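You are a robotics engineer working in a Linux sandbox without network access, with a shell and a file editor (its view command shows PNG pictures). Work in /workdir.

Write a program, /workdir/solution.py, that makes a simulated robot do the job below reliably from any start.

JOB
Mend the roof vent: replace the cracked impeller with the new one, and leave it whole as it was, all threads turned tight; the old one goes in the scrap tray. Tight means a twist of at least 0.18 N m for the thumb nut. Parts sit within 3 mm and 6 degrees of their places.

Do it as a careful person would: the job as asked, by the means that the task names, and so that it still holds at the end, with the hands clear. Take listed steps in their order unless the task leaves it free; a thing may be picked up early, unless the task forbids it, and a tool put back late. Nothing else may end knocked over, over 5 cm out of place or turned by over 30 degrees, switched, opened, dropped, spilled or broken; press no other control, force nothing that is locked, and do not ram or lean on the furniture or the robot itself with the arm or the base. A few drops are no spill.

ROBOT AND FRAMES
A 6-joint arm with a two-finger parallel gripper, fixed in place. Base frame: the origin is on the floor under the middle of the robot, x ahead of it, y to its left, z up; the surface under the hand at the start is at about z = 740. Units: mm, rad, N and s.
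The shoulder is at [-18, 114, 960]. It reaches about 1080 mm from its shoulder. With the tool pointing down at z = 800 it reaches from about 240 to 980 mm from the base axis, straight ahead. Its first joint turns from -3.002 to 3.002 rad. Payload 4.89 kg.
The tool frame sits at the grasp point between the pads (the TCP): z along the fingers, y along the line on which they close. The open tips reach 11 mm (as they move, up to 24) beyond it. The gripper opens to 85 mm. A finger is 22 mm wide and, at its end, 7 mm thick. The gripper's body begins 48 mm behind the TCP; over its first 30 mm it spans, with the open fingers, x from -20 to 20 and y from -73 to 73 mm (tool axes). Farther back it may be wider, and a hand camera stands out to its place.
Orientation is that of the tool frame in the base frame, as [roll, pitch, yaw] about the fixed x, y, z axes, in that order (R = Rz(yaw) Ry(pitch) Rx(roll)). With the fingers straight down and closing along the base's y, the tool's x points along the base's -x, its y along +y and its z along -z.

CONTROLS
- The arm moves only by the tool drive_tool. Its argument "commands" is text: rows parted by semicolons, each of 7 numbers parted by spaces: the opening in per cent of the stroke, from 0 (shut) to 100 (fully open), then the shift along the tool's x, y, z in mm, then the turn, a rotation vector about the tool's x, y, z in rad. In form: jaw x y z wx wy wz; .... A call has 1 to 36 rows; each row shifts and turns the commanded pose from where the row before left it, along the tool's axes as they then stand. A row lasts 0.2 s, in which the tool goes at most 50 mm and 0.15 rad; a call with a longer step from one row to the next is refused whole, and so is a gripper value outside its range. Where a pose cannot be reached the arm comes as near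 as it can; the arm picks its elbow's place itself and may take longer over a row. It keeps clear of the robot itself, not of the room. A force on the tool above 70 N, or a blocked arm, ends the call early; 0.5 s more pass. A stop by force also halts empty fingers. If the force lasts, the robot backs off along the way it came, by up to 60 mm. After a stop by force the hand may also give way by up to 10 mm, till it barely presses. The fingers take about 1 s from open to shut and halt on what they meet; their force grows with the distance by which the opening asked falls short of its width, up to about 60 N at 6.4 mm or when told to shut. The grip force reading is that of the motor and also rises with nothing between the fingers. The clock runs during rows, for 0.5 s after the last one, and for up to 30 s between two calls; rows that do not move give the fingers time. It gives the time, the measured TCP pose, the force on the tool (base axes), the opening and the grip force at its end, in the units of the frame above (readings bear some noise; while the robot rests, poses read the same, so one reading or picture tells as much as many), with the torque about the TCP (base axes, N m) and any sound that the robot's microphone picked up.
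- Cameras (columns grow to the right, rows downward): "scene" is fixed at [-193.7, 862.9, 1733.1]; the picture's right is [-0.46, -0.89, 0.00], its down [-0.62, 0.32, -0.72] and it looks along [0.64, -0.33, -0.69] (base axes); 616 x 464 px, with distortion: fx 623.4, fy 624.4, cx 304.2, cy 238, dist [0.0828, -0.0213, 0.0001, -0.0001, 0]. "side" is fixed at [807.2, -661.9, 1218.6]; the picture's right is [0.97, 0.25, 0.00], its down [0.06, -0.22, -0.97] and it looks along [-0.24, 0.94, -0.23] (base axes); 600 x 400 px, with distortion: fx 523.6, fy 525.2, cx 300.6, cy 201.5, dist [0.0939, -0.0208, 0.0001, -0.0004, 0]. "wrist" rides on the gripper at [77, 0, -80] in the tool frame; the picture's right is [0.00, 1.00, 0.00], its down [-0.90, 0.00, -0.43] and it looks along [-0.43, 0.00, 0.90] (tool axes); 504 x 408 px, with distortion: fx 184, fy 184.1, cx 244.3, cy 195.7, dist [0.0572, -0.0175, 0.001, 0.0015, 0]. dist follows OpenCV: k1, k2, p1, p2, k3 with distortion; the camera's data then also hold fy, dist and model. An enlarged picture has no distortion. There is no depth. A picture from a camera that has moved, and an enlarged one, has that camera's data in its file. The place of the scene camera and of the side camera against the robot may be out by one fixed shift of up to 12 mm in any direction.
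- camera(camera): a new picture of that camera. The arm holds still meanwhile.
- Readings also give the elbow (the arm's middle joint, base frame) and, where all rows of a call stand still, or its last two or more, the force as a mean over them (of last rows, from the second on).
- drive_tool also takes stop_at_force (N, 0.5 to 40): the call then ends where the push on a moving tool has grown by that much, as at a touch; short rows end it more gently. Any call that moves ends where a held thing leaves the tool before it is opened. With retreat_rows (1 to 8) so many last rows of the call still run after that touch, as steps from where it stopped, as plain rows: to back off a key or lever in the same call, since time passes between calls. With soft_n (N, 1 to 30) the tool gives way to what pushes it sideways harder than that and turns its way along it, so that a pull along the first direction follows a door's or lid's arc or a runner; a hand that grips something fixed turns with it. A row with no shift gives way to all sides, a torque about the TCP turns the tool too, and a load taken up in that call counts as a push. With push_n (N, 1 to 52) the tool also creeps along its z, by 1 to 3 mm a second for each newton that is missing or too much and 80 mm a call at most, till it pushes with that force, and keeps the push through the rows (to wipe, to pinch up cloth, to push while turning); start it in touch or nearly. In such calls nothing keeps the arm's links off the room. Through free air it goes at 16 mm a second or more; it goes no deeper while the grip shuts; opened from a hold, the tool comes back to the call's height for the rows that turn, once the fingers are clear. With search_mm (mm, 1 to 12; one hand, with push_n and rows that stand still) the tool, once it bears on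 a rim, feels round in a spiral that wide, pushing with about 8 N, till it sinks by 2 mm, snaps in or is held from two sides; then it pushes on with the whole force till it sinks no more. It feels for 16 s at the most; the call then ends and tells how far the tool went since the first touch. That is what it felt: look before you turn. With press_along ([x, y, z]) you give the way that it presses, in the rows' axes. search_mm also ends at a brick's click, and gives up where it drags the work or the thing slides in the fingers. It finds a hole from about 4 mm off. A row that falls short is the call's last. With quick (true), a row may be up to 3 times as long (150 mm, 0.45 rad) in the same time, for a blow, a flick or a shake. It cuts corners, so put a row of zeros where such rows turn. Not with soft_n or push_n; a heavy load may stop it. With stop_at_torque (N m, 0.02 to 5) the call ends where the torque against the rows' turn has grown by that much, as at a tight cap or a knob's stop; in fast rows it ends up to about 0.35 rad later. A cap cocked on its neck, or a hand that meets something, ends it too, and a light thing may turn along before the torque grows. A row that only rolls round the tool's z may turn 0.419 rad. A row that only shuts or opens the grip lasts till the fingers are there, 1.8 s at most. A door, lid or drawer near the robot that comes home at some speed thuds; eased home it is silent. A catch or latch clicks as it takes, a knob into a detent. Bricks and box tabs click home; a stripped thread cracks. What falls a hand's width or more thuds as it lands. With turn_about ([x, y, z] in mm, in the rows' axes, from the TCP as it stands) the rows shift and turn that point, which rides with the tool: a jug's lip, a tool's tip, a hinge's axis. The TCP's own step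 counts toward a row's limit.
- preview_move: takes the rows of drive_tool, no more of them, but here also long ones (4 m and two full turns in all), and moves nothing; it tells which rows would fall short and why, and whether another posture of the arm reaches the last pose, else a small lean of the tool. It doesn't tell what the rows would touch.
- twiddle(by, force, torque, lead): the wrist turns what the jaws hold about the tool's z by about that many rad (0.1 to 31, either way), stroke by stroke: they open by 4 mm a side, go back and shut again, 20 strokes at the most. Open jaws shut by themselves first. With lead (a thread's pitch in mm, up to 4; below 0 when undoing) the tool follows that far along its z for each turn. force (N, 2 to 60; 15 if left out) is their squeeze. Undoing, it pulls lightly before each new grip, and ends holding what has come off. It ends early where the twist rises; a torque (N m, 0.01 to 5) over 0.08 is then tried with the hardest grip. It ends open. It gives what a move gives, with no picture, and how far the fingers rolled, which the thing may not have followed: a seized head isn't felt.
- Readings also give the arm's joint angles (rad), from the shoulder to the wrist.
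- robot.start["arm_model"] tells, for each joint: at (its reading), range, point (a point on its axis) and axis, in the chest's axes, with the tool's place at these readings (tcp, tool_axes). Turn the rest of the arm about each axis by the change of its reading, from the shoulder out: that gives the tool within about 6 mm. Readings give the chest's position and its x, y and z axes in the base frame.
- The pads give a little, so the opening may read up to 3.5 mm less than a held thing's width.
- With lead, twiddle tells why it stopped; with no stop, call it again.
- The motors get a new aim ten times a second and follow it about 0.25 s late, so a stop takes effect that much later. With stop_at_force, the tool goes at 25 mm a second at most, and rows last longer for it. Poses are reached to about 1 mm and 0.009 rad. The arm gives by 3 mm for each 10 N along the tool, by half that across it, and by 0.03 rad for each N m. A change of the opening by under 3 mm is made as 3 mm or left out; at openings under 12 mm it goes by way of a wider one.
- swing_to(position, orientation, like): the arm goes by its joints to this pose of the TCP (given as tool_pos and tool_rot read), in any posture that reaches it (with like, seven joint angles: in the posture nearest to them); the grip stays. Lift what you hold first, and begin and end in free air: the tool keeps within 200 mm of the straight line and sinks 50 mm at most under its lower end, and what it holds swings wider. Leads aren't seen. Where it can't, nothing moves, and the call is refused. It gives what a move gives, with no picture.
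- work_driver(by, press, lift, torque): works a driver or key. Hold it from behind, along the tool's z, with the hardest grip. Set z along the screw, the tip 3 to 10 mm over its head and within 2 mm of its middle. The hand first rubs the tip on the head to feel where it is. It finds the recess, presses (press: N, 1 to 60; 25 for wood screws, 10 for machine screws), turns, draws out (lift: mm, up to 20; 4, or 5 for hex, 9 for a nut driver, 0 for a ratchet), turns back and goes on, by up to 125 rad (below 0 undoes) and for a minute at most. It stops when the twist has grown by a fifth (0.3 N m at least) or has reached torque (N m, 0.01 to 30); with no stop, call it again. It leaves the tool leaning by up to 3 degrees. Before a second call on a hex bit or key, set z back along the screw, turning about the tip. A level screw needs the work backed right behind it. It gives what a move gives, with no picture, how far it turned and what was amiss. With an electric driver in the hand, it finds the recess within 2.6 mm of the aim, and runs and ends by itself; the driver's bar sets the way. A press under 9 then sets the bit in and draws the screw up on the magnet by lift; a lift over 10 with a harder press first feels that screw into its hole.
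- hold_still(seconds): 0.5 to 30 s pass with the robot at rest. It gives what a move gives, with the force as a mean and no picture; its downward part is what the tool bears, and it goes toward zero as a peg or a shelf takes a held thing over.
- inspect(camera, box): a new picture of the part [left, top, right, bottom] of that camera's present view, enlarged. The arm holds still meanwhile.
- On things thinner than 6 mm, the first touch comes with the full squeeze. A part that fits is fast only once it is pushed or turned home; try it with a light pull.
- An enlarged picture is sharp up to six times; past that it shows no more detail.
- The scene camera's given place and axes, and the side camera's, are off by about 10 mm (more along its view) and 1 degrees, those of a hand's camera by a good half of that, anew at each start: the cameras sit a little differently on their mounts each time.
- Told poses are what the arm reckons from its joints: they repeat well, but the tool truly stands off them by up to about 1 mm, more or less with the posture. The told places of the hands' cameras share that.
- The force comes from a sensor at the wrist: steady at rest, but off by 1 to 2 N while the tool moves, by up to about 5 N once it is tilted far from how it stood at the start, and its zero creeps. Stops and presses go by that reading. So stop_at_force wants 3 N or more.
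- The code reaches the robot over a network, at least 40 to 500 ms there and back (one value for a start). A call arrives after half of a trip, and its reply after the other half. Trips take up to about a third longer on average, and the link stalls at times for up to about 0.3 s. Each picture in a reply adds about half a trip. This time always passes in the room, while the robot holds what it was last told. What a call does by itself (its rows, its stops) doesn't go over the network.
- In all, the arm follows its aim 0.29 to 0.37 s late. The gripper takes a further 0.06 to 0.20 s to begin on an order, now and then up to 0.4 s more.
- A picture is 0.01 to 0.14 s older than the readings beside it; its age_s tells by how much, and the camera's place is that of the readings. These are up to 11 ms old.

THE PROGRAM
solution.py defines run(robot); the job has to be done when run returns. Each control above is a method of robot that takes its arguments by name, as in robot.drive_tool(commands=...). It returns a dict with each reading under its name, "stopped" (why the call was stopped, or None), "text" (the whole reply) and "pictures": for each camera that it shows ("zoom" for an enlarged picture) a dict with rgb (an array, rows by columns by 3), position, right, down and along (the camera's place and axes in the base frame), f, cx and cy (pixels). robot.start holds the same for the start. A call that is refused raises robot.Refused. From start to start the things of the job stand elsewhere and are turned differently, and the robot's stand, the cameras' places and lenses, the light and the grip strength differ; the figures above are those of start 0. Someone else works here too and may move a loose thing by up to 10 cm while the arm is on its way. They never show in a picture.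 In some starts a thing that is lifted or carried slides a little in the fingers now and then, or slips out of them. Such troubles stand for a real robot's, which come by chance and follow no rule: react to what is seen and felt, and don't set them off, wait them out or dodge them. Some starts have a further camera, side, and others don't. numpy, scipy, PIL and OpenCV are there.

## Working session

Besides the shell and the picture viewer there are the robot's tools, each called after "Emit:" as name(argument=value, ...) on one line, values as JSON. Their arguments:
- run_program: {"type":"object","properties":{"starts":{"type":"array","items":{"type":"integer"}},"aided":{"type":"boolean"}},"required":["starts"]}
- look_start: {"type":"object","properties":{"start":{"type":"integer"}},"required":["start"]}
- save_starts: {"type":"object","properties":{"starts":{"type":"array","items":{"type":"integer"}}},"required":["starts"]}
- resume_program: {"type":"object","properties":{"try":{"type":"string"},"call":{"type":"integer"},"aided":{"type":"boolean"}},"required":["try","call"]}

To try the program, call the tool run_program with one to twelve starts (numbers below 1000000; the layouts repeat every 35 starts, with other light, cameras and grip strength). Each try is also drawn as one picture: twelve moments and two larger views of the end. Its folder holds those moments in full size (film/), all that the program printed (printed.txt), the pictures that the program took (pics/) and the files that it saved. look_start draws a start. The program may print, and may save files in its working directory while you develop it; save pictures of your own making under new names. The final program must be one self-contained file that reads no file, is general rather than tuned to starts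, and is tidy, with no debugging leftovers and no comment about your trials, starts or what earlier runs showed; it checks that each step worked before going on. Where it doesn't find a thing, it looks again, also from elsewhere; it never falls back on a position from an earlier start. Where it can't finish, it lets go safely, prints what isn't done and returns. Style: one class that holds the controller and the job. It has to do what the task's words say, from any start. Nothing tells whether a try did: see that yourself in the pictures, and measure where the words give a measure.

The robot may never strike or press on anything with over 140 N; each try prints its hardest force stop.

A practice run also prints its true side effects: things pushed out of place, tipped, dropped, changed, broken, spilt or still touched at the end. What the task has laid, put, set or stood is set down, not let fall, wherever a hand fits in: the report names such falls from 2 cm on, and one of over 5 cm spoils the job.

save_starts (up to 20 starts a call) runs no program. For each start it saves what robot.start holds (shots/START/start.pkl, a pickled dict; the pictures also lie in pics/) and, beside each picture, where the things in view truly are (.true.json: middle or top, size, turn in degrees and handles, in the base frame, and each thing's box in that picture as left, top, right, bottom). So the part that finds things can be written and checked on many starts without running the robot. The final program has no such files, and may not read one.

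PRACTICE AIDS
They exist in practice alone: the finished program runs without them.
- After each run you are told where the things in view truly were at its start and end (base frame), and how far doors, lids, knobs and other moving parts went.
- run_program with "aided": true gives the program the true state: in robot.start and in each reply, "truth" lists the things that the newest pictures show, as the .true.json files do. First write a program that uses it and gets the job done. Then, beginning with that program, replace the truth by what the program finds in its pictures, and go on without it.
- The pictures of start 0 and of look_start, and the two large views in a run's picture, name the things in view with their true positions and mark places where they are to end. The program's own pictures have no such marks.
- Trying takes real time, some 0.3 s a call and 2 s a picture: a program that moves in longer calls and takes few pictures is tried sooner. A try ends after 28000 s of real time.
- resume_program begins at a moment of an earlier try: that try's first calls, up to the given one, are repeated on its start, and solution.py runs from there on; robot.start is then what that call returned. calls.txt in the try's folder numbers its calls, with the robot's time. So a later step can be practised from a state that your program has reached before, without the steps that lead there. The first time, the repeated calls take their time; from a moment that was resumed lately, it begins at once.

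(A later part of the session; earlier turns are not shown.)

View /workdir/runs/060_start1057/film.png

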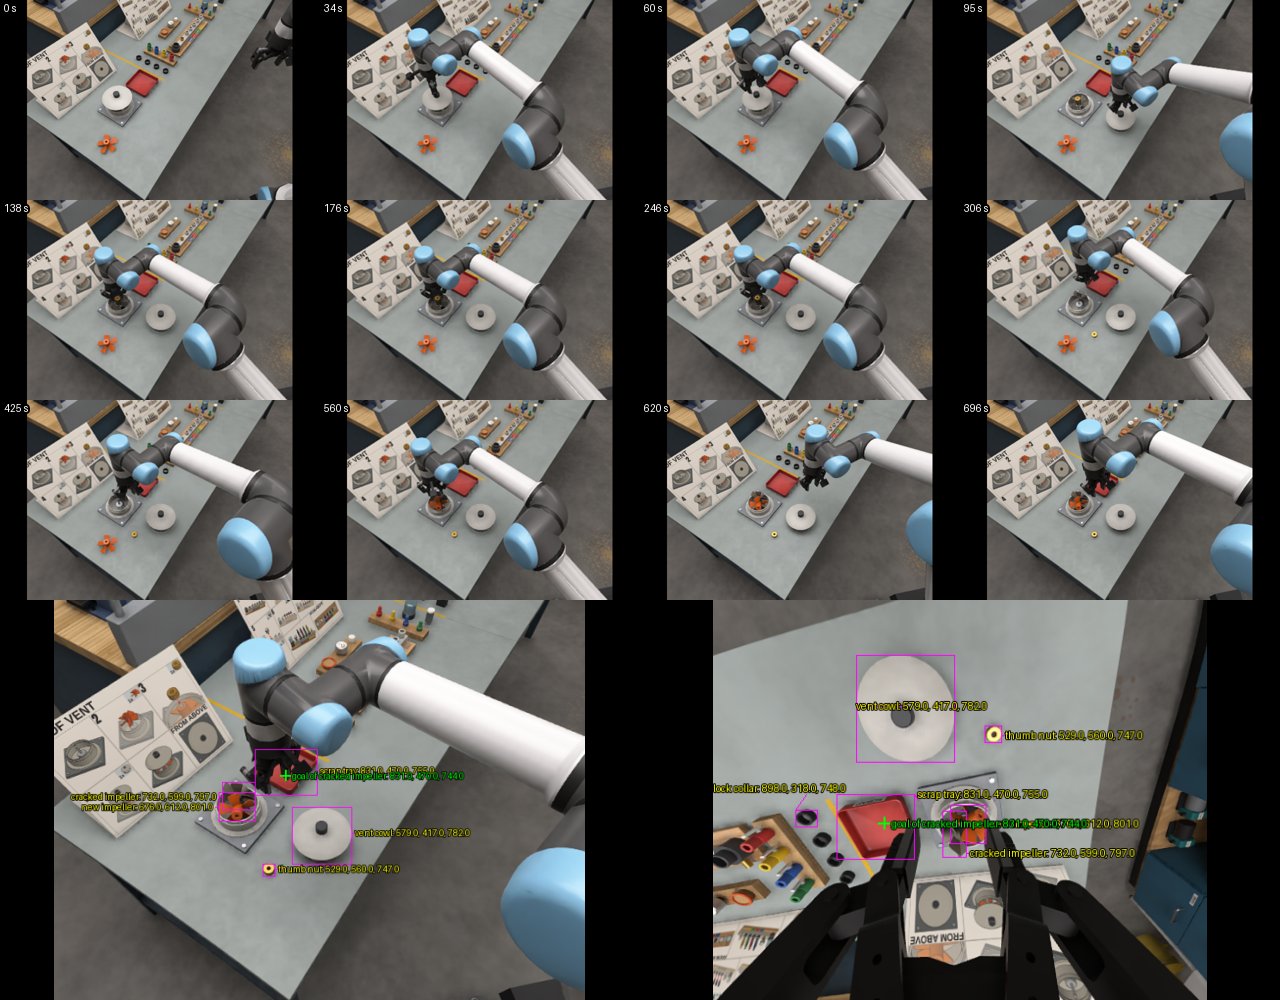

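```bash
cd /workdir; sed -n 1,520p dev/main.py
```

```text
"""Mend the roof vent: cowl off, nut off, impellers swapped, nut tight, cowl snapped on.

Lengths are in mm, angles in rad, poses are 4 x 4 matrices in the base frame. A part's own
frame sits in the middle of its top face, with z up along its axis.
"""
from collections import namedtuple
from itertools import chain, product
from types import SimpleNamespace

import cv2
import numpy as np
from numpy.linalg import inv, norm
from scipy.optimize import least_squares
from scipy.spatial.transform import Rotation

# radius and height: the whole part. waist: its width where it is gripped. gape: the opening with
# which the fingers come down. bite: how far their tips reach down it. play: how far waist and bite
# may be off. rings: its circular edges as (radius, height, the half that shows). skirt: what
# stands out below. hues: its colour in degrees, or None for dull. offset: how far from its axis it
# is gripped.
Part = namedtuple("Part", "name radius height waist gape bite play rings skirt hues offset",
                  defaults=[0])
BORE = ((5.3, 0, "all"), (4.3, -1.1, "far"))
BORED_TOP = BORE + ((13, 0, "all"), (14, -1.1, "near"))
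KNOB = ((13.1, 0, "all"), (14.9, -2.2, "far"), (14.9, -21.4, "near"))
RED, ORANGE, BRASS, GLARING_BRASS = (-20, 9), (9, 30), (31, 65), (50, 65)
COWL = Part("cowl", 74, 85, 30, 46, 19, 3.5, KNOB, "rim", None)
OLD = Part("cracked impeller", 47, 38, 28, 44, 16, 3.5, BORED_TOP, "blades", None)
NEW = Part("new impeller", 47, 38, 28, 44, 16, 3.5, BORED_TOP, "blades", ORANGE)
NUT = Part("thumb nut", 14, 13, 28, 44, 11, 3.5, BORED_TOP + ((14, -12.5, "near"),), None, BRASS)
# The nut as it may lie after a fall. Its underside has no chamfer. On its edge or sunk in the
# housing, its frame sits in its middle, with y along the line on which the fingers are to close.
UPTURNED_NUT = NUT._replace(rings=BORE + ((13.85, 0, "all"), (14, -12, "near")))
EDGEWISE_NUT = NUT._replace(waist=13, gape=25, bite=-4, play=6, rings=())
SUNKEN_NUT = NUT._replace(waist=20, gape=36, bite=3, play=11, rings=())
# The cowl on its head stands on its knob or leans on knob and hat, with its foot ring on top. It
# is taken by that ring's wall, and then clasped between ring and hat to be turned over.
FOOT_RING = ((57, 0, "all"), (61, 0, "all"), (57, -13, "far"), (61, -12, "near"))
UPTURNED_COWL = COWL._replace(waist=4, bite=11, skirt=None, offset=59,
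                              rings=FOOT_RING + ((74, -45.7, "all"),))
CLASPED_COWL = COWL._replace(waist=55, gape=76, play=8, rings=())
COWL_RIM, COWL_LEAN = -36.4, 0.53
CREAM = np.array([1.04, 1, 0.92])  # the shares of red, green and blue in the cowl's hat
POST_GAP, BLADE_GAP = 2 * np.pi / 6, 2 * np.pi / 5
BLADE_ROOT, BLADE_TIP, BLADE_LEVEL, BLADE_TWIST = (14, 8.7), (46, 16.8), -28.3, 0.394
TASKS = {OLD: "scrap the cracked impeller", NEW: "fit the new impeller",
         NUT: "screw the thumb nut tight", COWL: "snap the cowl on as it was"}

# Heights over the bench: the top of each part in its place, and the vent's own features.
SEAT = {COWL: 133, NUT: 87, OLD: 74, NEW: 74}
SPINDLE_TIP, THREAD_START, HOUSING_TOP = 84, 81.3, 60
HOUSING_RADIUS, HOUSING_BORE, BLADE_FOOT = 66, 52, 39
TRAY_SIDE, TRAY_RIM, TRAY_FLOOR = 140, 30, 4
PLACARD_GAP, PLACARD_SLOPE = 105, 0.3  # it stands behind the vent and leans away
PITCH = 1.25
TIGHT = 0.32  # N m
PUSH_LIMIT = 52  # N

STROKE = 85
SWING = 2.7  # the wrist's roll to either side of its middle
MIN_STRETCH, MAX_STRETCH = 220, 808  # from shoulder to wrist, short of the elbow's ends
WRIST_HEIGHT = 160  # with the wrist this far over the bench, the forearm clears all parts
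TOOL_DOWN = np.diag([-1.0, 1.0, -1.0, 1.0])
UP = np.array([0.0, 0.0, 1.0])
HEADROOM, ROOM = 13, 12  # the gaps wanted under a load and beside the hand
LOOKOUT = 200  # the TCP's height over the bench for a look from above
CELL = 4
COMPASS = np.arange(32) * np.pi / 16
ATTEMPTS = 9


def pose_of(position=(0, 0, 0), turn=(0, 0, 0)):
    """The pose with this position and rotation vector."""
    pose = np.eye(4)
    pose[:3, :3] = Rotation.from_rotvec(turn).as_matrix()
    pose[:3, 3] = position
    return pose


def raised(pose, height):
    return pose_of(height * UP) @ pose


def apply(pose, points):
    return points @ pose[:3, :3].T + pose[:3, 3]


def wrap(angle, period=2 * np.pi):
    return (angle + period / 2) % period - period / 2


def tilt_and_yaw(pose):
    """Splits a rotation into a yaw and the level rotation vector that tilts it afterwards."""
    axis = np.cross(UP, pose[:3, 2])
    tilt = axis * np.arctan2(norm(axis), pose[2, 2]) / max(norm(axis), 1e-9)
    level = pose_of(turn=-tilt) @ pose
    return tilt, np.arctan2(level[1, 0], level[0, 0])


def tilt_of(pose):
    return norm(tilt_and_yaw(pose)[0])


def yaw_of(pose):
    return tilt_and_yaw(pose)[1]


def tip_reach(width):
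    """How far the fingertips stand beyond the TCP at this opening."""
    return np.interp(width, (0, 28, 40, 60, 85), (24, 23.5, 22.3, 19, 11))


def hand_points(opening):
    """Points through the fingers, the gap between them, the gripper's body and its camera."""
    half = opening / 2
    sections = ((11, half + 7, 23), (10, half + 14, 16), (11, half + 14, -2), (14, half + 30, -19),
                (20, half + 42, -45), (20, 72, -72), (42, 45, -85), (45, 45, -160), (65, 65, -240))
    return np.array([(x * wide, y * long, z) for wide, long, z in sections
                     for x in np.linspace(-1, 1, 5) for y in np.linspace(-1, 1, 11)]
                    + [(x, y, -58) for x in (60, 80, 100) for y in (-20, 0, 20)])


def arc(radius, height, angles):
    """Points and tangents of a level circle."""
    cos, sin, zero = np.cos(angles), np.sin(angles), np.zeros_like(angles)
    return np.c_[radius * cos, radius * sin, height + zero], np.c_[-sin, cos, zero]


def on_its_head(lean):
    """The upturned cowl's pose, tipped toward x about the edge of its knob."""
    return pose_of(turn=(0, lean, 0)) @ pose_of((-14, 0, COWL.height))


def line(start, end, count):
    """Points and tangents of a straight edge, short of its corners."""
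    start, span = np.asarray(start, float), np.subtract(end, start)
    shares = np.linspace(0.2, 0.8, count)[:, None]
    return start + shares * span, np.tile(span / norm(span), (count, 1))


def project(view, points):
    seen = apply(inv(view.pose), points)
    flat = seen[..., :2] / np.maximum(seen[..., 2:], 1)
    square = np.minimum((flat ** 2).sum(-1, keepdims=True), 4)
    return flat * (1 + view.dist[0] * square + view.dist[1] * square ** 2) * view.f + view.centre


def sample(image, pixels):
    """The image at a two-dimensional array of pixels."""
    return cv2.remap(image, pixels.astype(np.float32), None, cv2.INTER_LINEAR)


def extents(pixels):
    """How far the pixels reach in each direction of the compass."""
    return (pixels @ np.array([np.cos(COMPASS), np.sin(COMPASS)])).max(0)


def ring_mean(image, inner, outer):
    """The mean of a top view between these distances from each of its points."""
    offsets = CELL * np.arange(-(outer // CELL), outer // CELL + 1)
    distance = np.hypot(*np.meshgrid(offsets, offsets))
    ring = (distance >= inner) & (distance < outer)
    return cv2.filter2D(image.astype(np.float32), -1, ring / ring.sum())


def has_hue(rgb, hues, saturation=0.33):
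    hsv = cv2.cvtColor(rgb.astype(np.float32) / 255, cv2.COLOR_RGB2HSV)
    hue = wrap(hsv[..., 0], 360)
    return (hue > hues[0]) & (hue <= hues[1]) & (hsv[..., 1] > saturation) & (hsv[..., 2] > 0.12)


def is_brass(rgb):
    return has_hue(rgb, BRASS, 0.5) | has_hue(rgb, GLARING_BRASS, 0.15) & (rgb.max(2) > 235)


class VentRepair:
    """The arm's controller, its eyes and the job.

    A step that fails raises RuntimeError, or LookupError if its part is not to be had.
    """

    def __init__(self, robot):
        self.robot = robot
        self.troubles = RuntimeError, robot.Refused
        self.read(robot.start)
        self.aim = self.tool.copy()  # the commanded pose
        self.opening = 100.0
        self.arm_axis = np.add(robot.start["chest position"], robot.start["arm_model"]["point"][0])
        self.mount = np.eye(4)  # the wrist camera's true pose in its told one
        self.gains = np.ones(3)  # these take out its colour cast
        self.lenses = {name: self.view_of(name, picture)
                       for name, picture in robot.start["pictures"].items()}
        self.told_mount = inv(self.tool) @ self.lenses["wrist"].told
        self.bench = 740.0
        self.vent = None  # the spindle's axis, at the height of the bench
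        self.tray = None
        self.where = {}  # each part's last known pose
        self.shape = {part: part for part in SEAT}  # each part as it lies
        self.held = None
        self.grip = None  # the held part's pose in the tool frame
        self.floor = None  # map of the free bench
        self.post_yaw = None  # how the cowl's posts stood at first
        self.blade_yaw = None  # and the cracked impeller's blades
        self.placed = set()  # parts that the hand has put in their final places
        self.checked = set()  # those that have since been seen there
        self.fallen = set()  # parts whose pose is only a guess
        self.snags = []  # where the fingertips have met something
        self.idle_twist = self.twist

    # ---- Arm ----

    def read(self, reply):
        self.reply = reply
        self.tool = pose_of(reply["tool_pos"],
                            Rotation.from_euler("xyz", reply["tool_rot"]).as_rotvec())
        self.width = reply["width"]
        self.thrust = reply["wrist_force"][2]
        self.twist = reply["torque"][2]

    def follow(self, path, **guard):
        """Runs through the poses, one a row. Returns whether it was stopped on the way."""
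        for first in range(0, len(path), 36):
            poses = [self.aim] + path[first:first + 36]
            rows = []
            for before, after in zip(poses, poses[1:]):
                step = inv(before) @ after
                row = [self.opening, *step[:3, 3], *Rotation.from_matrix(step[:3, :3]).as_rotvec()]
                rows.append(" ".join(f"{value:.5f}" for value in row))
            self.read(self.robot.drive_tool(commands="; ".join(rows), **guard))
            self.aim = poses[-1].copy()
            stopped = self.reply["stopped"] or ""
            if "row's line" in stopped:
                way = np.linspace(poses[0][:3, 3], poses[-1][:3, 3], 500)
                self.aim[:3, 3] = way[norm(way - self.tool[:3, 3], axis=1).argmin()]
            elif stopped or "out of reach" in self.reply["text"]:
                self.aim = self.tool.copy()
            if self.held and self.width < self.shape[self.held].waist / 4:
                part, self.held = self.held, None
                self.where[part] = self.landing(part, self.tool @ self.grip)
                self.fallen.add(part)
                raise RuntimeError(f"the {part.name} slipped out of the fingers")
            if stopped:
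                return True
        return False

    def rest(self):
        self.follow([self.aim] * 3)

    def jaws(self, width):
        self.opening = 100 * width / STROKE
        self.follow([self.aim])

    def facing(self, position):
        """The heading of the arm's plane with the wrist over this position."""
        x, y = (position - self.arm_axis)[:2]
        return np.arctan2(y, x) - np.arcsin(134 / max(np.hypot(x, y), 200))

    def wrist_at(self, pose):
        """How far ahead of the shoulder and above it the first wrist joint is at this tool pose."""
        wrist = pose[:3, 3] - 242 * pose[:3, 2]
        facing = self.facing(wrist)
        ahead = np.array([np.cos(facing), np.sin(facing), 0])
        lean = np.arctan2(pose[:3, 2] @ ahead, -pose[2, 2])
        wrist -= self.arm_axis
        return wrist @ ahead - 100 * np.cos(lean), wrist[2] - 100 * np.sin(lean)

    def stretch(self, pose):
        return np.hypot(*self.wrist_at(pose))

    def within_reach(self, pose):
        """The pose, leaning outward about the TCP as far as it takes to reach it."""
        facing = self.facing(pose[:3, 3])
        for lean in np.arange(0, 0.8, 0.02):
            leaning = pose_of(turn=lean * np.array([np.sin(facing), -np.cos(facing), 0])) @ pose
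            leaning[:3, 3] = pose[:3, 3]
            if self.stretch(leaning) <= MAX_STRETCH:
                return leaning
        raise RuntimeError("a place is out of reach")

    def pointing_down(self, position, roll=0.0, lean=0.0):
        """The tool at this position, its camera toward the robot unless it is rolled."""
        heading = self.facing(position) + roll
        return pose_of(position, heading * UP) @ pose_of(turn=(0, -lean, 0)) @ TOOL_DOWN

    def roll_of(self, pose):
        return wrap(yaw_of(pose @ TOOL_DOWN) - self.facing(pose[:3, 3]))

    def leg(self, start, end):
        """Poses from start to end, eased in and out, with the wrist inside its range."""
        ends = np.array([[*pose[:3, 3], *tilt_and_yaw(pose @ TOOL_DOWN)[0],
                          self.facing(pose[:3, 3]) + self.roll_of(pose)] for pose in (start, end)])
        span = ends[1] - ends[0]
        rows = max(norm(span[:3]) / 36, (norm(span[3:6]) + abs(span[6])) / 0.11)
        shares = np.linspace(0, 1, int(rows) + 2)[1:]
        shares -= 0.3 * np.sin(2 * np.pi * shares) / (2 * np.pi)
        return [pose_of(state[:3], state[3:6]) @ pose_of(turn=state[6] * UP) @ TOOL_DOWN
                for state in ends[0] + shares[:, None] * span]

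    def move(self, *stations):
        """Goes through free air by way of the stations and comes to rest at the last."""
        path = [self.aim]
        for station in stations:
            path += self.leg(path[-1], station) + [station]
        goal, path = path[-1], path[1:]
        for tolerance in (1.4, 1.4, 3):
            if self.follow(path + [goal]) and (self.held or "left" not in self.reply["stopped"]):
                raise RuntimeError("the arm was stopped: " + self.reply["stopped"])
            miss = inv(goal) @ self.tool
            turn = Rotation.from_matrix(miss[:3, :3]).as_rotvec()
            if norm(miss[:3, 3]) < tolerance and norm(turn) < 0.01 * tolerance:
                self.aim = goal @ pose_of(0.2 * miss[:3, 3], 0.2 * turn)
                return
            if norm(self.reply["wrist_force"]) > 10:
                raise RuntimeError("the hand met something on its way")
            self.rest()
            self.aim = self.tool.copy()
            path = self.leg(self.aim, goal) + [goal]
        raise RuntimeError("the arm did not get to its goal")

    def travel_height(self):
        """The TCP's height at which the hand and its load pass over everything."""
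        tops = [pose[2, 3] + self.shape[part].offset * norm(pose[2, :2])
                for part, pose in self.where.items() if part != self.held]
        top = max(tops + [self.bench + (SPINDLE_TIP if self.where else SEAT[COWL])])
        hang = self.tool[2, 3] - self.underside() if self.held else tip_reach(0)
        return top + hang + HEADROOM

    def open_way(self, goal):
        """Whether the hand, raised a little, has room all the way to the goal."""
        start = raised(self.aim, HEADROOM)
        return self.has_room([start, *self.leg(start, goal)], self.width)

    def travel(self, goal):
        """Goes up, across and down to the goal; straight there if it lies above or below."""
        stations = []
        if norm(goal[:2, 3] - self.aim[:2, 3]) > (5 if self.held else 20):
            height = self.travel_height()
            if self.held == NUT and self.open_way(goal):
                height = min(height, self.aim[2, 3] + HEADROOM)
            stations = [raised(pose, height - pose[2, 3]) for pose in (self.aim, goal)
                        if pose[2, 3] < height - 1]
        self.move(*map(self.within_reach, stations + [goal]))

    def feel(self, shift, step=1.5):
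        """Shifts the hand slowly until it touches something. Returns whether it did."""
        shares = np.linspace(0, 1, int(norm(shift) / step) + 2)[1:]
        return self.follow([pose_of(share * shift) @ self.aim for share in shares], stop_at_force=4)

    def nudge(self, height):
        """Aims higher or lower, whatever the hand bears on, and reads the force at rest."""
        shares = np.linspace(0, 1, int(abs(height) / 2) + 2)[1:]
        self.follow([raised(self.aim, share * height) for share in (*shares, 1, 1)])

    def spin(self, angle, step, pitch=0.0, axis=None, **guard):
        """Turns the hand anticlockwise, seen from above, about its own axis or the one given."""
        axis = self.aim @ TOOL_DOWN if axis is None else axis
        offset = inv(axis) @ self.aim
        angles = np.linspace(0, angle, int(abs(angle) / step) + 2)[1:]
        return self.follow([axis @ pose_of(pitch * a / (2 * np.pi) * UP, a * UP) @ offset
                            for a in angles], **guard)

    # ---- Pictures ----

    def view_of(self, camera, picture):
        told = np.eye(4)
        told[:3] = np.array([picture[key] for key in ("right", "down", "along", "position")]).T
        mount, gains = (self.mount, self.gains) if camera == "wrist" else (np.eye(4), 1)
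        raw = np.ascontiguousarray(picture["rgb"])
        return SimpleNamespace(
            camera=camera, told=told, pose=told @ mount,
            raw=raw, rgb=np.minimum(raw * gains, 255).astype(np.uint8),
            f=np.array([picture["f"], picture.get("fy", picture["f"])]),
            centre=np.array([picture["cx"], picture["cy"]]), dist=picture.get("dist", (0, 0)))

    def look(self, camera="wrist"):
        return self.view_of(camera, self.robot.camera(camera=camera)["pictures"][camera])

    def zoom(self, camera, point, radius):
        """An enlarged view of the ball with this radius about the point, with its edges."""
        lens = self.lenses[camera]
        if camera == "wrist":
            lens.pose = self.tool @ self.told_mount @ self.mount
        size = np.array(lens.rgb.shape[1::-1])
        depth = max(apply(inv(lens.pose), point)[2], radius)
        half = size / 2 * np.clip(2 * lens.f[1] * radius / depth / size[1], 1 / 7, 1)
        middle = np.clip(project(lens, point), half, size - half)
        box = [int(round(value)) for value in (*(middle - half), *(middle + half))]
        view = self.view_of(camera, self.robot.inspect(camera=camera, box=box)["pictures"]["zoom"])
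        return self.with_edges(view)

    @staticmethod
    def with_edges(view):
        """Adds the colour structure tensor, as (xx, yy, xy), and the level of its noise."""
        smooth = cv2.GaussianBlur(16 * np.sqrt(view.raw.astype(np.float32)), (0, 0), 1.2)
        dx, dy = (cv2.Sobel(smooth, cv2.CV_32F, *order) / 8 for order in ((1, 0), (0, 1)))
        view.tensor = np.dstack([(dx * dx).sum(2), (dy * dy).sum(2), (dx * dy).sum(2)])
        view.noise = 2.5 * np.median(view.tensor[..., :2].sum(2)) + 0.2
        xx, yy, xy = cv2.split(view.tensor)
        field = np.dstack([xx - yy, 2 * xy]) / (xx + yy + 4 * view.noise)[..., None]
        view.field = cv2.GaussianBlur(field.astype(np.float32), (0, 0), 2)
        return view

    def in_sight(self, view, points):
        """Which of the points are in the picture and not behind the gripper."""
        pixels = project(view, points)
        shown = ((pixels > 3) & (pixels < np.array(view.rgb.shape[1::-1]) - 4)).all(-1)
        if view.camera != "wrist":
            return shown
        eye = apply(inv(self.tool), view.pose[:3, 3])
        rays = apply(inv(self.tool), points) - eye
        for plane in (13, 0, -13):
            share = (plane - eye[0]) / np.minimum(rays[..., 0], -1e-6)
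            aside = abs(eye[1] + share * rays[..., 1]) - self.width / 2
            behind = tip_reach(self.width) + 2 - eye[2] - share * rays[..., 2]
            shown &= ~((share < 1) & (behind > 0) & ((aside > -0.7) | (behind > 50))
                       & (aside < 16 + 1.3 * behind))
        return shown

    def top_view(self, view, centre, height, reach):
        """Grid points on a level square, their colours in the view, and which of them show."""
        steps = np.arange(-reach, reach + 1, CELL, dtype=float)
        points = np.dstack([*np.meshgrid(centre[0] + steps, centre[1] + steps),
                            np.full((len(steps),) * 2, height)])
        return points, sample(view.rgb, project(view, points)), self.in_sight(view, points)

    # ---- Fitting a part's edges to a picture ----

    @staticmethod
    def core_edges(part, eye):
        """Points and tangents of the edges of the gripped cylinder, seen from the eye."""
        toward, distance = np.arctan2(eye[1], eye[0]), np.hypot(eye[0], eye[1])
        edges = []
        for radius, height, half in part.rings:
            near = np.arccos(min(radius / distance, 1))
            span = {"all": (0, 6.15), "near": (-0.9 * near, 0.9 * near),
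                    "far": (near, 2 * np.pi - near)}[half]
            if span[1] > span[0]:
                count = int((span[1] - span[0]) * np.sqrt(radius) * 2) + 2
                edges.append(arc(radius, height, toward + np.linspace(*span, count)))
        radius = part.waist / 2
        if distance > 2 * radius and not part.offset:
            flanks = toward + np.arccos(radius / distance) * np.array([-1, 1])
            edges += [line(top, top - part.bite * UP, 6) for top in arc(radius, -1, flanks)[0]]
        return edges

    @staticmethod
    def outer_edges(part, eye):
        """The same for the cowl's rim or an impeller's blades."""
        if not part.skirt:
            return []
        if part.skirt == "rim":
            return [arc(part.radius, COWL_RIM, np.arange(0, 6.28, 0.07))]
        corners = np.array([(r, side * w, 0) for (r, w), side in
                            ((BLADE_ROOT, -1), (BLADE_TIP, -1), (BLADE_TIP, 1), (BLADE_ROOT, 1))])
        edges = []
        for angle in np.arange(5) * BLADE_GAP:
            blade = pose_of(BLADE_LEVEL * UP, angle * UP) @ pose_of(turn=(BLADE_TWIST, 0, 0))
            outline = apply(blade, corners)
            edges += [line(start, end, 8) for start, end in zip(outline, outline[1:])]
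        points, tangents = map(np.vstack, zip(*edges))
        to_hub_top = (eye - points) * (-points[:, 2:] / (eye[2] - points[:, 2:]))
        shown = np.all([norm((points + share * to_hub_top)[:, :2], axis=1) > part.waist / 2 + 1
                        for share in (0.25, 0.5, 0.75, 1)], axis=0)
        return [(points[shown], tangents[shown])]

    def outline(self, view, part, pose, core=True, outer=True):
        """The visible edge points of a part at this pose, with their pixels and normals."""
        eye = apply(inv(pose), view.pose[:3, 3])
        edges = (self.core_edges(part, eye) if core else []) + (
            self.outer_edges(part, eye) if outer else [])
        points, tangents = map(np.vstack, zip(*edges))
        shown = self.in_sight(view, apply(pose, points))
        points, tangents = points[shown], tangents[shown]
        pixels = project(view, apply(pose, points))
        along = project(view, apply(pose, points + 0.1 * tangents)) - pixels
        normals = along[:, ::-1] * (1, -1) / (norm(along, axis=1, keepdims=True) + 1e-9)
        return points, pixels, normals

    @staticmethod
    def snap(view, pixels, normals, window):
        """The way along each normal to the nearest clear edge; nan where there is none."""
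        if not len(pixels):
            return np.zeros(0)
        offsets = np.arange(-window - 1, window + 1.1, 0.5)
        tensor = sample(view.tensor, pixels[:, None] + offsets[:, None] * normals[:, None])
        x, y = normals.T
        across = np.einsum("nkc,cn->nk", tensor, [x * x, y * y, 2 * x * y])
        left, middle, right = across[:, :-2], across[:, 1:-1], across[:, 2:]
        peak = ((middle > left) & (middle >= right) & (middle > view.noise)
                & (middle > 0.7 * tensor[:, 1:-1, :2].sum(2)))
        exact = offsets[1:-1] + 0.25 * (right - left) / np.maximum(2 * middle - left - right, 1e-9)
        merit = peak * middle / (middle + 4 * view.noise) / (1 + (offsets[1:-1] / window) ** 2)
        best = np.arange(len(pixels)), merit.argmax(1)
        return np.where(peak[best], exact[best], np.nan)

    def refine(self, view, part, pose, windows, outer):
        """Draws the pose onto the picture's edges. Returns it with its matches and quality."""
        free = np.array([1, 1, outer and part.skirt == "blades"])  # a round outline tells no yaw
        for window in windows:
            points, pixels, normals = self.outline(view, part, pose, outer=outer)
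            offsets = self.snap(view, pixels, normals, window)
            good = np.isfinite(offsets)
            if good.sum() < 30:
                return None
            points, normals = points[good], normals[good]
            pixels = pixels[good] + offsets[good, None] * normals

            def misfit(change):
                moved = apply(pose @ pose_of(change[:3], change[3:] * free), points)
                return np.r_[((project(view, moved) - pixels) * normals).sum(1),
                             change * (0.02, 0.02, 0.02, 2, 2, 2)]

            solution = least_squares(misfit, np.zeros(6), loss="cauchy", f_scale=window / 3,
                                     x_scale="jac", max_nfev=12)
            pose = pose @ pose_of(solution.x[:3], solution.x[3:] * free)
        tolerance = max(1.4, 0.3 * view.f[0] / norm(pose[:3, 3] - view.pose[:3, 3]))
        quality = (abs(solution.fun[:-6]) < tolerance).sum() / len(good)
        return SimpleNamespace(model=part, pose=pose, quality=quality, view=view,
                               points=points, pixels=pixels, normals=normals)
```

```bash
cd /workdir; sed -n 520,1040p dev/main.py
```

```text
    def placings(self, view, part, guess):
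        """The likeliest poses of the part's core anywhere in the picture, near the guess's."""
        field = view.field[::2, ::2].copy()
        eye, found = view.pose[:3, 3], []
        for scale, *tilt in product((0.86, 0.93, 1, 1.07, 1.15), (-0.3, 0, 0.3), (-0.3, 0, 0.3)):
            pose = guess @ pose_of(turn=(*tilt, 0))
            pose[:3, 3] = eye + scale * (guess[:3, 3] - eye)
            _, pixels, normals = self.outline(view, part, pose, outer=False)
            if len(pixels) < 40:
                continue
            corner = pixels.min(0)
            cells = np.rint((pixels - corner) / 2).astype(int)
            stencil = np.zeros((*(cells.max(0)[::-1] + 1), 2), np.float32)
            x, y = normals.T
            np.add.at(stencil, (cells[:, 1], cells[:, 0]), np.c_[x * x - y * y, 2 * x * y])
            scores = cv2.matchTemplate(field, stencil, cv2.TM_CCORR) / len(pixels)
            depth = apply(inv(view.pose), pose[:3, 3])[2]
            for _ in range(3):
                _, score, _, best = cv2.minMaxLoc(scores)
                shift = view.pose[:3, :2] @ ((2 * np.array(best) - corner) * depth / view.f)
                if self.colour_suits(view, part, pose_of(shift) @ pose):
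                    found.append((score, pose_of(shift) @ pose))
                    break
                cv2.circle(scores, best, max(stencil.shape) // 2, 0, -1)
        return [pose for _, pose in sorted(found, key=lambda entry: -entry[0])[:5]]

    def headstands(self, view, guess):
        """The likeliest poses near the guess of the cowl on its head, level or leaning."""
        field, found = cv2.GaussianBlur(view.field, (0, 0), 2), []
        shifts = np.array([[(x, y, 0)] for x, y in product(range(-45, 46, 3), repeat=2)])
        for lean, heading in ((0, 0), *product([COWL_LEAN], COMPASS)):
            pose = pose_of(self.bench * UP, heading * UP) @ on_its_head(lean)
            pose[:2, 3] = guess[:2, 3]
            points, _, normals = self.outline(view, UPTURNED_COWL, pose)
            if len(points) > 100:
                x, y = normals.T
                edges = sample(field, project(view, apply(pose, points) + shifts))
                scores = (edges * np.c_[x * x - y * y, 2 * x * y]).mean((1, 2))
                found.append((scores.max(), pose_of(shifts[scores.argmax(), 0]) @ pose))
        return [pose for _, pose in sorted(found, key=lambda entry: -entry[0])[:3]]

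    def with_blades_placed(self, view, part, pose):
        """The pose, turned and tilted about the hub's top to where the blades' edges fit best."""
        def fitting(turned):
            _, pixels, normals = self.outline(view, part, turned, core=False)
            x, y = normals.T
            field = sample(view.field, pixels[None])[0] if len(pixels) else np.zeros((0, 2))
            return (field * np.c_[x * x - y * y, 2 * x * y]).sum()

        tilts = np.linspace(-0.16, 0.16, 5)
        yaws = np.linspace(-BLADE_GAP / 2, BLADE_GAP / 2, 18, endpoint=False)
        return max((pose @ pose_of(turn=(x, y, 0)) @ pose_of(turn=yaw * UP)
                    for x, y, yaw in product(tilts, tilts, yaws)), key=fitting)

    def colour_suits(self, view, part, pose):
        """Whether the part's core has its colour; the top may glare, the wall may mirror."""
        def colours(radius, height, spread):
            points = arc(radius, height, np.arctan2(y, x) + np.linspace(-spread, spread, 12))[0]
            return sample(view.rgb, project(view, apply(pose, points))[None])

        x, y, _ = apply(inv(pose), view.pose[:3, 3])
        top, wall = colours(9, 0, 3), colours(part.waist / 2, -5, 0.7)
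        vivid = has_hue(np.hstack([top, wall]), (RED[0], BRASS[1]), 0.5).mean()
        if not part.hues:
            return max(vivid, is_brass(top).mean()) <= 0.4
        glare = (has_hue(top, (RED[0], BRASS[1]), 0.2) & (top.max(2) > 215)).mean()
        top_suits = has_hue(top, part.hues, 0.1) | (top.min(2) > 225)
        return (max(vivid, glare) > 0.4
                and max(top_suits.mean(), has_hue(wall, part.hues).mean()) > 0.5)

    def match(self, view, part, guess):
        """The best fit of the part in an enlarged view, or None if it does not show."""
        if part == UPTURNED_COWL:
            poses, windows = self.headstands(view, guess), (12, 9, 5, 3, 2)
        else:
            poses, windows = self.placings(view, part, guess), (5, 3, 2)
        fits = []
        for pose in poses:
            fit = self.refine(view, part, pose, windows, outer=False)
            if fit and part.skirt:
                pose = fit.pose if part == COWL else self.with_blades_placed(view, part, fit.pose)
                fit = self.refine(view, part, pose, (9, 5, 3, 2), outer=True)
            if fit and self.colour_suits(view, part, fit.pose):
                fits.append(fit)
                if fit.quality > 0.8:
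                    break
        best = max(fits, key=lambda fit: fit.quality, default=None)
        return best if best and best.quality > 0.55 else None

    def close_up(self, part, guess, slack, camera="wrist"):
        """An enlarged view of all within the slack of the guessed pose, without moving."""
        return self.zoom(camera, apply(guess, -0.4 * part.height * UP), part.radius + slack)

    def sight(self, part, guess, slack):
        return self.recognise(self.close_up(part, guess, slack), part, guess)

    def recognise(self, view, part, guess):
        """The part's fit in the view; the nut's or the cowl's may be that of its underside."""
        fit = self.match(view, part, guess)
        if part == COWL and not fit and self.vent is not None:
            upturned = self.match(view, UPTURNED_COWL, guess)
            if upturned and self.off_axis(upturned.pose) > 100:
                return upturned
        if part == NUT:
            upturned = self.match(view, UPTURNED_NUT, guess)
            if upturned and (not fit or upturned.quality > fit.quality + 0.05):
                return upturned
        return fit

    # ---- Fitting the nut's silhouette, however it lies ----

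    @staticmethod
    def silhouette(view, guess):
        """The extents of the view's largest brass patch that may be the nut, or None."""
        brass = is_brass(cv2.blur(view.rgb, (3, 3))).astype(np.uint8)
        brass = cv2.morphologyEx(brass, cv2.MORPH_OPEN, np.ones((3, 3)))
        count, labels = cv2.connectedComponents(cv2.dilate(brass, np.ones((9, 9))))
        scale = view.f[0] / norm(guess[:3, 3] - view.pose[:3, 3])
        patches = [np.argwhere(labels * brass == label)[:, ::-1] for label in range(1, count)]
        for patch in sorted(patches, key=len, reverse=True):
            reach = extents(patch)
            if 12 < (reach + np.roll(reach, len(COMPASS) // 2)).max() / scale < 48:
                return reach
        return None

    def cylinder(self, outlines, guess):
        """The nut's middle and axis from (view, extents) pairs. Some of it may be hidden."""
        def misfit(values):
            points = apply(pose_of(values[:3], (*values[3:], 0)), rims)
            excess = np.concatenate([(extents(project(view, points)) - reach) / view.f[0]
                                     * norm(guess - view.pose[:3, 3]) for view, reach in outlines])
            return np.r_[np.where(excess > 0, np.log1p(2 * abs(excess)) / 2, excess),
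                         20 * max(self.bench - 1 - points[:, 2].min(), 0)]

        rims = np.vstack([arc(NUT.radius, side * NUT.height / 2, COMPASS)[0] for side in (-1, 1)])
        tilts = [(0.1, 0.1), *arc(1.3, 0, COMPASS[::4])[0][:, :2]]
        best = min((least_squares(misfit, (*guess, *tilt), loss="soft_l1", f_scale=0.5,
                                  x_scale=(1, 1, 1, 0.1, 0.1)) for tilt in tilts),
                   key=lambda solution: solution.cost)
        axis = pose_of(turn=(*best.x[3:], 0))[:3, 2]
        return best.x[:3], axis * np.copysign(1, axis[2]), np.median(abs(best.fun))

    # ---- Finding things ----

    def in_bounds(self, part, points):
        """Which points are in reach, and by the part's last place or the vent but not behind it."""
        distance = norm((points - self.arm_axis)[..., :2], axis=-1)
        in_reach = (distance > 280) & (distance < 1050)
        if self.vent is None:
            return in_reach
        offsets = apply(inv(self.vent_frame()), points)
        near = norm(offsets[..., :2], axis=-1) < 356 + part.radius
        near &= offsets[..., 0] < (220 if part == NEW else 130)
        if part in self.where:
            near |= norm((points - self.where[part][:3, 3])[..., :2], axis=-1) < 125
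        return in_reach & near

    def vent_frame(self):
        """The vent's place, with x pointing away from the arm."""
        x, y = (self.vent - self.arm_axis)[:2]
        return pose_of(self.vent, np.arctan2(y, x) * UP)

    def blobs(self, view, part):
        """Poses at which the view's colours suggest the part, the likeliest first."""
        centre, reach, height = (self.arm_axis, 1100, SEAT[COWL]) if self.vent is None else (
            self.vent, 500, part.height)
        height += self.bench
        points, rgb, shown = self.top_view(view, centre, height - min(0.4 * part.height, 9), reach)
        grey = rgb.mean(2) + 5
        if part.hues:
            mask = has_hue(rgb, part.hues)
        elif part == COWL:  # as pale as the bench, but warmer
            red, green, _ = cv2.split(cv2.GaussianBlur(rgb.astype(np.float32), (0, 0), 1) + 5)
            usual = shown & (norm((points - centre)[..., :2], axis=2) < 0.55 * reach)
            mask = ((red / green > 1.03 * np.median((red / green)[usual]))
                    & (grey > 0.7 * np.median(grey[usual])))
        else:
            mask = (grey < 0.8 * ring_mean(grey, 70, 120)) & ~has_hue(rgb, (-180, 180))
        score = (ring_mean(mask & shown, 0, 0.9 * part.radius)
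                 - ring_mean(mask & shown, 1.4 * part.radius, 2.5 * part.radius))
        if part == COWL:
            hat = self.top_view(view, centre, height + COWL_RIM + 4, reach)[1].mean(2) + 5
            bright = ring_mean(hat, 46, 66)
            spread = np.sqrt(abs(ring_mean(hat ** 2, 46, 66) - bright ** 2))
            knob = (bright - ring_mean(np.where(shown, grey, 255), 0, 11) - 2 * spread) / bright
            score = np.maximum(knob, score) if COWL in self.fallen else knob
        score = cv2.GaussianBlur(score * shown * self.in_bounds(part, points), (0, 0), 1)
        guesses = []
        while len(guesses) < 4 and score.max() > 0.15:
            cell = cv2.minMaxLoc(score)[3]
            guesses.append(pose_of((*points[cell[::-1]][:2], height)))
            cv2.circle(score, cell, (part.radius + 20) // CELL, 0, -1)
        return guesses

    def lookouts(self):
        """Yields views of the work place: the fixed camera's and the hand's from many sides."""
        if self.vent is None:
            yield self.look("scene")
            start = self.facing(self.tool[:3, 3])
            places = [self.arm_axis * (1, 1, 0) + (600 * np.cos(a), 600 * np.sin(a), 0)
                      for a in start + np.array([0.2, 0.7, -0.3, 1.2, -0.8])]
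            stations = [(place + (self.bench + 320) * UP, 0) for place in places]
        else:
            stations = [(apply(self.vent_frame(), np.array([ahead, left, LOOKOUT])), roll)
                        for ahead, left, roll in ((-90, 0, 0), (0, 130, 0), (0, -130, 0),
                                                  (-10, 0, SWING), (-220, 150, 0), (-220, -150, 0))]
        for position, roll in stations:
            self.travel(self.pointing_down(position, roll))
            yield self.look()
        yield self.look("scene")

    def search(self, part):
        """Yields rough poses of the part, looking from one place after another."""
        for view in self.lookouts():
            guesses = self.blobs(view, part)
            if part in self.where:
                guesses.append(pose_of(self.vent + SEAT[part] * UP))
                guesses.sort(key=lambda guess: norm(guess[:2, 3] - self.where[part][:2, 3]))
            for guess in guesses:
                close_up = self.close_up(part, guess, 25, view.camera)
                fit = self.recognise(close_up, part, guess)
                if fit and self.in_bounds(part, fit.pose[:3, 3]):
                    yield fit.pose
                elif part == NUT and self.silhouette(close_up, guess) is not None:
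                    yield guess

    def plausible(self, part, pose):
        """Whether the part could lie there: on the bench, or on the vent if it is close to it."""
        highest = SEAT[part] + 25 if self.off_axis(pose) < part.radius + 85 else part.height + 40
        return (self.in_bounds(part, pose[:3, 3]) and tilt_of(pose) < 0.8
                and part.height / 2 - 5 < pose[2, 3] - self.bench < highest)

    def scout(self, part, guess):
        """Checks a rough guess from high above and feels its way down to a closer look."""
        if not self.in_bounds(part, guess[:3, 3]):
            return None
        self.travel(self.pointing_down((*guess[:2, 3], self.bench + LOOKOUT)) @ pose_of((60, 0, 0)))
        view, pose = self.close_up(part, guess, 45), None
        fit = self.recognise(view, part, guess)
        if fit and self.plausible(part, fit.pose) and not (part == NUT and self.sunken(fit.pose)):
            self.shape[part] = fit.model
            pose = self.examine(part, fit.pose) if self.descend(part, fit.pose) else None
        if pose is None and part == NUT:
            pose = self.trace_nut(view, guess)
        return pose

    def descend(self, part, pose):
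        """Feels its way down to hover over the part. Returns whether the way was free."""
        hover = self.hover(part, pose)
        self.travel(raised(hover, max(self.aim[2, 3] - hover[2, 3], 0)))
        if self.feel(hover[:3, 3] - self.aim[:3, 3], 5):
            self.rise()
            return False
        return True

    def trace_nut(self, view, guess):
        """Measures the nut by its silhouettes, in this view and from three sides."""
        reach = self.silhouette(view, guess)
        if reach is None:
            return None
        right, down, left, up = reach[::len(COMPASS) // 4]
        pixel = np.array([right - left, down - up]) / 2
        eye, ray = view.pose[:3, 3], view.pose[:3, :3] @ (*(pixel - view.centre) / view.f, 1)
        guess = pose_of(eye + ray * (self.bench + HOUSING_TOP / 2 - eye[2]) / ray[2])
        ahead, aside, _ = apply(inv(self.vent_frame()), guess[:3, 3])
        station = apply(self.vent_frame(), np.array([min(ahead, PLACARD_GAP - 60), aside, 130]))
        outlines = [(view, reach)]
        for roll in (-2, 0, 2):
            self.travel(self.pointing_down(station, roll))
            view = self.close_up(NUT, guess, 45)
            outlines.append((view, self.silhouette(view, guess)))
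        outlines = [outline for outline in outlines if outline[1] is not None]
        middle, axis, misfit = self.cylinder(outlines, guess[:3, 3])
        if len(outlines) < 3 or misfit > 1.2 or not self.plausible(NUT, pose_of(middle)):
            return None
        if self.sunken(pose_of(middle)) and self.fitted() and middle[2] < self.bench + BLADE_FOOT:
            self.where[NUT] = pose_of(middle)
            self.fallen.discard(NUT)
            raise LookupError("the thumb nut lies under the blades")
        fit = not self.sunken(pose_of(middle)) and self.recognise(view, NUT, pose_of(middle))
        if fit and fit.quality > 0.7:  # where a face shows, its edges tell the tilt better
            self.shape[NUT], pose = fit.model, fit.pose
        else:
            self.shape[NUT], pose = self.lying(middle, axis)
        self.jaws(self.shape[NUT].gape)
        if not self.descend(NUT, pose):
            return None
        exact = self.examine(NUT, pose) if self.shape[NUT].rings else None
        return pose if exact is None else exact

    def lying(self, middle, axis):
        """The shape and the pose by which to take the nut with this middle and axis."""
        if self.sunken(pose_of(middle)) and (axis[2] > 0.6 or not self.fitted()):
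            x, y, z = middle - self.vent
            inward = min(np.hypot(x, y), 34)  # this leaves the fingers room by the wall
            return SUNKEN_NUT, pose_of(self.vent, np.arctan2(y, x) * UP) @ pose_of((inward, 0, z))
        if axis[2] > 0.75:
            tilt = np.cross(UP, axis) * np.arccos(axis[2]) / norm(axis[:2])
            return NUT, pose_of(middle + axis * NUT.height / 2, tilt)
        axis = axis * np.copysign(1, axis @ self.where[NUT][:3, 1])
        return EDGEWISE_NUT, (pose_of(middle, np.arctan2(-axis[0], axis[1]) * UP)
                              @ pose_of(turn=(np.clip(axis[2], -0.44, 0.44), 0, 0)))

    def examine(self, part, guess):
        """Brings the hand over the guess and measures the part there. None if it isn't there."""
        for _ in range(3):
            self.travel(self.hover(part, guess))
            fit = self.sight(part, guess, 16)
            if not fit or not self.plausible(part, fit.pose):
                return None
            if part == NUT and self.off_axis(fit.pose) > 5 and fit.quality < 0.7:
                return None  # it may lie askew
            self.shape[part] = fit.model
            pose = self.supported(part, fit)
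            shift, guess = norm(pose[:3, 3] - guess[:3, 3]), pose
            if shift < 10:
                return guess
        return None

    def supported(self, part, fit):
        """The fit's pose. The small nut's distance is taken from what it stands on."""
        if part != NUT or tilt_of(fit.pose) > 0.12:
            return fit.pose
        ray = fit.pose[:3, 3] - fit.view.pose[:3, 3]
        line_of_sight = fit.pose[:3, 3] + np.arange(-6, 6, 0.1)[:, None] * ray / norm(ray)
        for miss in (norm((line_of_sight - self.vent)[:, :2], axis=1),
                     abs(line_of_sight[:, 2] - self.bench - part.height)):
            if miss.min() < 1.2:
                return pose_of(line_of_sight[miss.argmin()])
        return fit.pose

    def find(self, part):
        """Measures the part where it stood last, or else searches; the hand ends over it."""
        self.jaws(part.gape)
        last, pose = self.where.get(part), None
        standing = last is not None and tilt_of(last) < 0.12 and self.shape[part].rings
        if standing and part not in self.fallen:
            pose = self.examine(part, last)
        guesses = chain([] if last is None else [last], self.search(part), self.search(part))
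        while pose is None:
            self.shape[part], guess = part, next(guesses, None)
            if guess is None:
                raise LookupError(f"the {part.name} is nowhere to be seen")
            pose = self.scout(part, guess)
        if part == COWL:
            pose = pose @ pose_of(turn=(yaw_of(last) - yaw_of(pose)) * UP)
        self.where[part] = pose
        self.fallen.discard(part)
        return pose

    def spot_tray(self, view):
        """Notes the tray's pose on the bench if the view shows it. Returns whether it does."""
        red, shown = True, True
        for height in (0, TRAY_RIM):
            points, rgb, visible = self.top_view(view, self.vent, self.bench + height, 440)
            if self.held and view.camera == "wrist":
                load = apply(self.tool @ self.grip, BLADE_LEVEL * UP) - view.pose[:3, 3]
                rays = points - view.pose[:3, 3]
                passing = norm(np.cross(rays, load), axis=2) / norm(rays, axis=2)
                visible &= passing > self.held.radius
            red, shown = red & has_hue(rgb, RED), shown & visible
        votes = (np.where(red, 1, -0.5) * shown).astype(np.float32)
        x, y = np.meshgrid(*[np.arange(-120, 121, CELL)] * 2)
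        found = []
        for yaw in np.arange(0, np.pi / 2, 0.05):
            edge = np.maximum(abs(x * np.cos(yaw) + y * np.sin(yaw)),
                              abs(y * np.cos(yaw) - x * np.sin(yaw))) - TRAY_SIDE / 2
            stencil = (edge < 0) * 1.0 - ((edge > 0) & (edge < 14))
            _, score, _, cell = cv2.minMaxLoc(cv2.filter2D(votes, -1, stencil))
            found.append((score / (edge < 0).sum(), cell[::-1], yaw))
        score, cell, yaw = max(found)
        if score > 0.3:
            self.tray = pose_of((*points[cell][:2], self.bench), yaw * UP)
        return score > 0.3

    def find_tray(self):
        if not self.spot_tray(self.look()) and not any(map(self.spot_tray, self.lookouts())):
            raise RuntimeError("the scrap tray is nowhere to be seen")

    def stand_back(self):
        self.travel(self.pointing_down(apply(self.vent_frame(), np.array([-150, 0, 280]))))

    def survey(self, part):
        """Maps how much bare bench there is about each point, once this part is picked up."""
        self.stand_back()
        view = self.look()
        self.spot_tray(view)
        points, rgb, shown = self.top_view(view, self.vent, self.bench, 480)
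        tone = cv2.GaussianBlur(np.log(rgb.astype(np.float32) + 10), (0, 0), 1.3)
        plain = shown & (np.hypot(*np.gradient(tone, axis=(0, 1))).max(2) < 0.022)
        _, labels = cv2.connectedComponents(plain.astype(np.uint8), connectivity=4)
        near = plain & (norm(points - self.vent, axis=2) < 280)
        bare = labels == np.bincount(labels[near], minlength=2)[1:].argmax() + 1
        if part == NUT and self.parked(part, self.where[part]):
            bare |= norm(points - self.where[part][:3, 3], axis=2) < 3 * part.radius
        self.floor = points, CELL * cv2.distanceTransform(bare.astype(np.uint8), cv2.DIST_L2, 5)

    def clear_spots(self, part):
        """The points of the bench with room for the part and the hand, those near it first."""
        points, room = self.floor
        distance = norm((points - self.arm_axis)[..., :2], axis=2)
        handy = (distance > 380) & (distance < 860) & self.in_bounds(part, points)
        free = handy & (room >= part.radius + 12)
        if not free.any():
            raise RuntimeError(f"there is no room to put the {part.name} down")
        way = norm((points - self.where[part][:3, 3])[..., :2], axis=2)
        merit = np.minimum(room, part.radius + 45) - 0.05 * way
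        return points[free][np.argsort(-merit[free])]

    def block_spot(self, spot, radius):
        points, room = self.floor
        self.floor = points, np.minimum(room, norm(points - spot, axis=2) - radius)

    # ---- Measuring the vent and the wrist camera ----

    def adjust(self, fits, top=None):
        """Solves for the camera's mount and the knob's place; top is its height, if felt."""
        def misfit(values):
            mount, errors = pose_of(values[:3], values[3:6]), []
            for fit in fits:
                fit.view.pose = fit.view.told @ mount
                pixels = project(fit.view, fit.points @ levelled[id(fit)].T + values[6:])
                errors.append(((pixels - fit.pixels) * fit.normals).sum(1))
            errors = np.concatenate(errors)
            return np.r_[errors / np.sqrt(1 + abs(errors)), values[:3] / 10, values[3:6] * 50,
                         0 if top is None else 100 * (values[8] - top)]

        levelled = {id(fit): pose_of(turn=yaw_of(fit.pose) * UP)[:3, :3] for fit in fits}
        solution = least_squares(misfit, np.r_[np.zeros(6), fits[0].pose[:3, 3]], x_scale="jac")
        if np.median(abs(solution.fun)) > 0.8:
            raise RuntimeError("the views of the cowl do not agree")
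        self.mount = pose_of(solution.x[:3], solution.x[3:6])
        return solution.x[6:]

    def balance(self, fits):
        """Sets the wrist camera's colour gains from the near side of the cowl's hat."""
        colours = []
        for fit in fits:
            x, y, _ = apply(inv(fit.pose), fit.view.pose[:3, 3])
            hat = arc(55, COWL_RIM + 5, np.arctan2(y, x) + np.linspace(-1.2, 1.2, 24))[0]
            colours.append(sample(fit.view.raw, project(fit.view, apply(fit.pose, hat))[None])[0])
        gains = CREAM / np.median(np.vstack(colours), axis=0)
        self.gains = gains / gains.min()

    def find_vent(self):
        for rough in self.search(COWL):
            try:
                return self.measure_vent(pose_of((*rough[:2, 3], self.bench + SEAT[COWL])))
            except self.troubles as trouble:
                print(f"Setback: {trouble}")
                self.rise()
        raise RuntimeError("the vent is nowhere to be seen")

    def measure_vent(self, guess):
        """Views the cowl from all round and feels its knob. This also sets up the wrist camera."""
        self.jaws(STROKE)
        self.travel(self.pointing_down(guess[:3, 3] + 100 * UP))
        fit = self.sight(COWL, guess, 50)
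        if not fit or tilt_of(fit.pose) > 0.3:
            raise RuntimeError("the cowl is not where it seemed to be")
        knob, fits = fit.pose[:3, 3], []
        for left, height, roll, lean in ((40, 75, 0, 0), (-40, 75, 0, 0), (0, 50, 0, 0.3),
                                         (0, 45, 2.1, 0), (0, 45, 0, 0), (0, 45, -2.1, 0)):
            station = self.pointing_down(knob + height * UP, roll, lean) @ pose_of((0, left, 0))
            self.move(self.within_reach(station))
            fits.append(self.sight(COWL, pose_of(knob), 20))
        fits = [fit for fit in fits if fit]
        if len(fits) < 5:
            raise RuntimeError("the cowl did not show from all sides")
        self.balance(fits)
        knob = self.adjust(fits)
        self.jaws(0)
        self.move(self.within_reach(self.pointing_down(knob + (tip_reach(0) + 15) * UP)))
        touched = self.feel(-30 * UP)
        top = self.tool[2, 3] - tip_reach(0)
        self.move(self.within_reach(raised(self.aim, 25)))
        if not touched:
            raise RuntimeError("the fingers did not meet the cowl's knob")
        knob = self.adjust(fits, top)
        self.bench = top - SEAT[COWL]
        self.vent = np.array([*knob[:2], self.bench])
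        self.where = {part: pose_of(self.vent + SEAT[part] * UP) for part in (COWL, NUT, OLD)}

    def sight_posts(self):
        """The yaw of the seated cowl's posts. Seen from low down, they are paler than the gaps."""
        station = apply(self.vent_frame(), np.array([-150, 0, 170]))
        self.travel(self.pointing_down(station, lean=0.5))
        view = self.zoom("wrist", self.vent + HOUSING_TOP * UP, COWL.radius)
        yaws = yaw_of(self.vent_frame()) + np.pi + POST_GAP * np.arange(-60, 60) / 60
        wall = self.vent + [arc(60, HOUSING_TOP + height, yaws)[0] for height in range(4, 14)]
        blue = sample(view.rgb, project(view, wall))[..., 2].reshape(-1, 60).mean(0)
        contrast = sum(np.roll(blue, shift) * np.sign(5 - abs(shift)) for shift in range(-10, 11))
        return yaws[contrast.argmax()]

    # ---- Handling parts ----

    def off_axis(self, pose):
        return norm(pose[:2, 3] - self.vent[:2])

    def sunken(self, pose):
        return 5 < self.off_axis(pose) < HOUSING_BORE

    def fitted(self):
        """The impeller that is on the spindle, if any."""
        return next((part for part in (OLD, NEW)
                     if part in self.where and self.off_axis(self.where[part]) < 5), None)

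    def seated(self, part, pose):
        return (self.off_axis(pose) < 2.5 and tilt_of(pose) < 0.07
                and abs(pose[2, 3] - self.bench - SEAT[part]) < 1.6)

    def landing(self, part, pose):
        """Where a part that falls from this pose is likeliest to end."""
        top = SEAT[part] if self.off_axis(pose) < HOUSING_RADIUS else part.height
        return pose_of((*pose[:2, 3], self.bench + top), yaw_of(pose) * UP)

    def underside(self):
        """The height of the held part's foot."""
        return apply(self.tool @ self.grip, -self.held.height * UP)[2]
```

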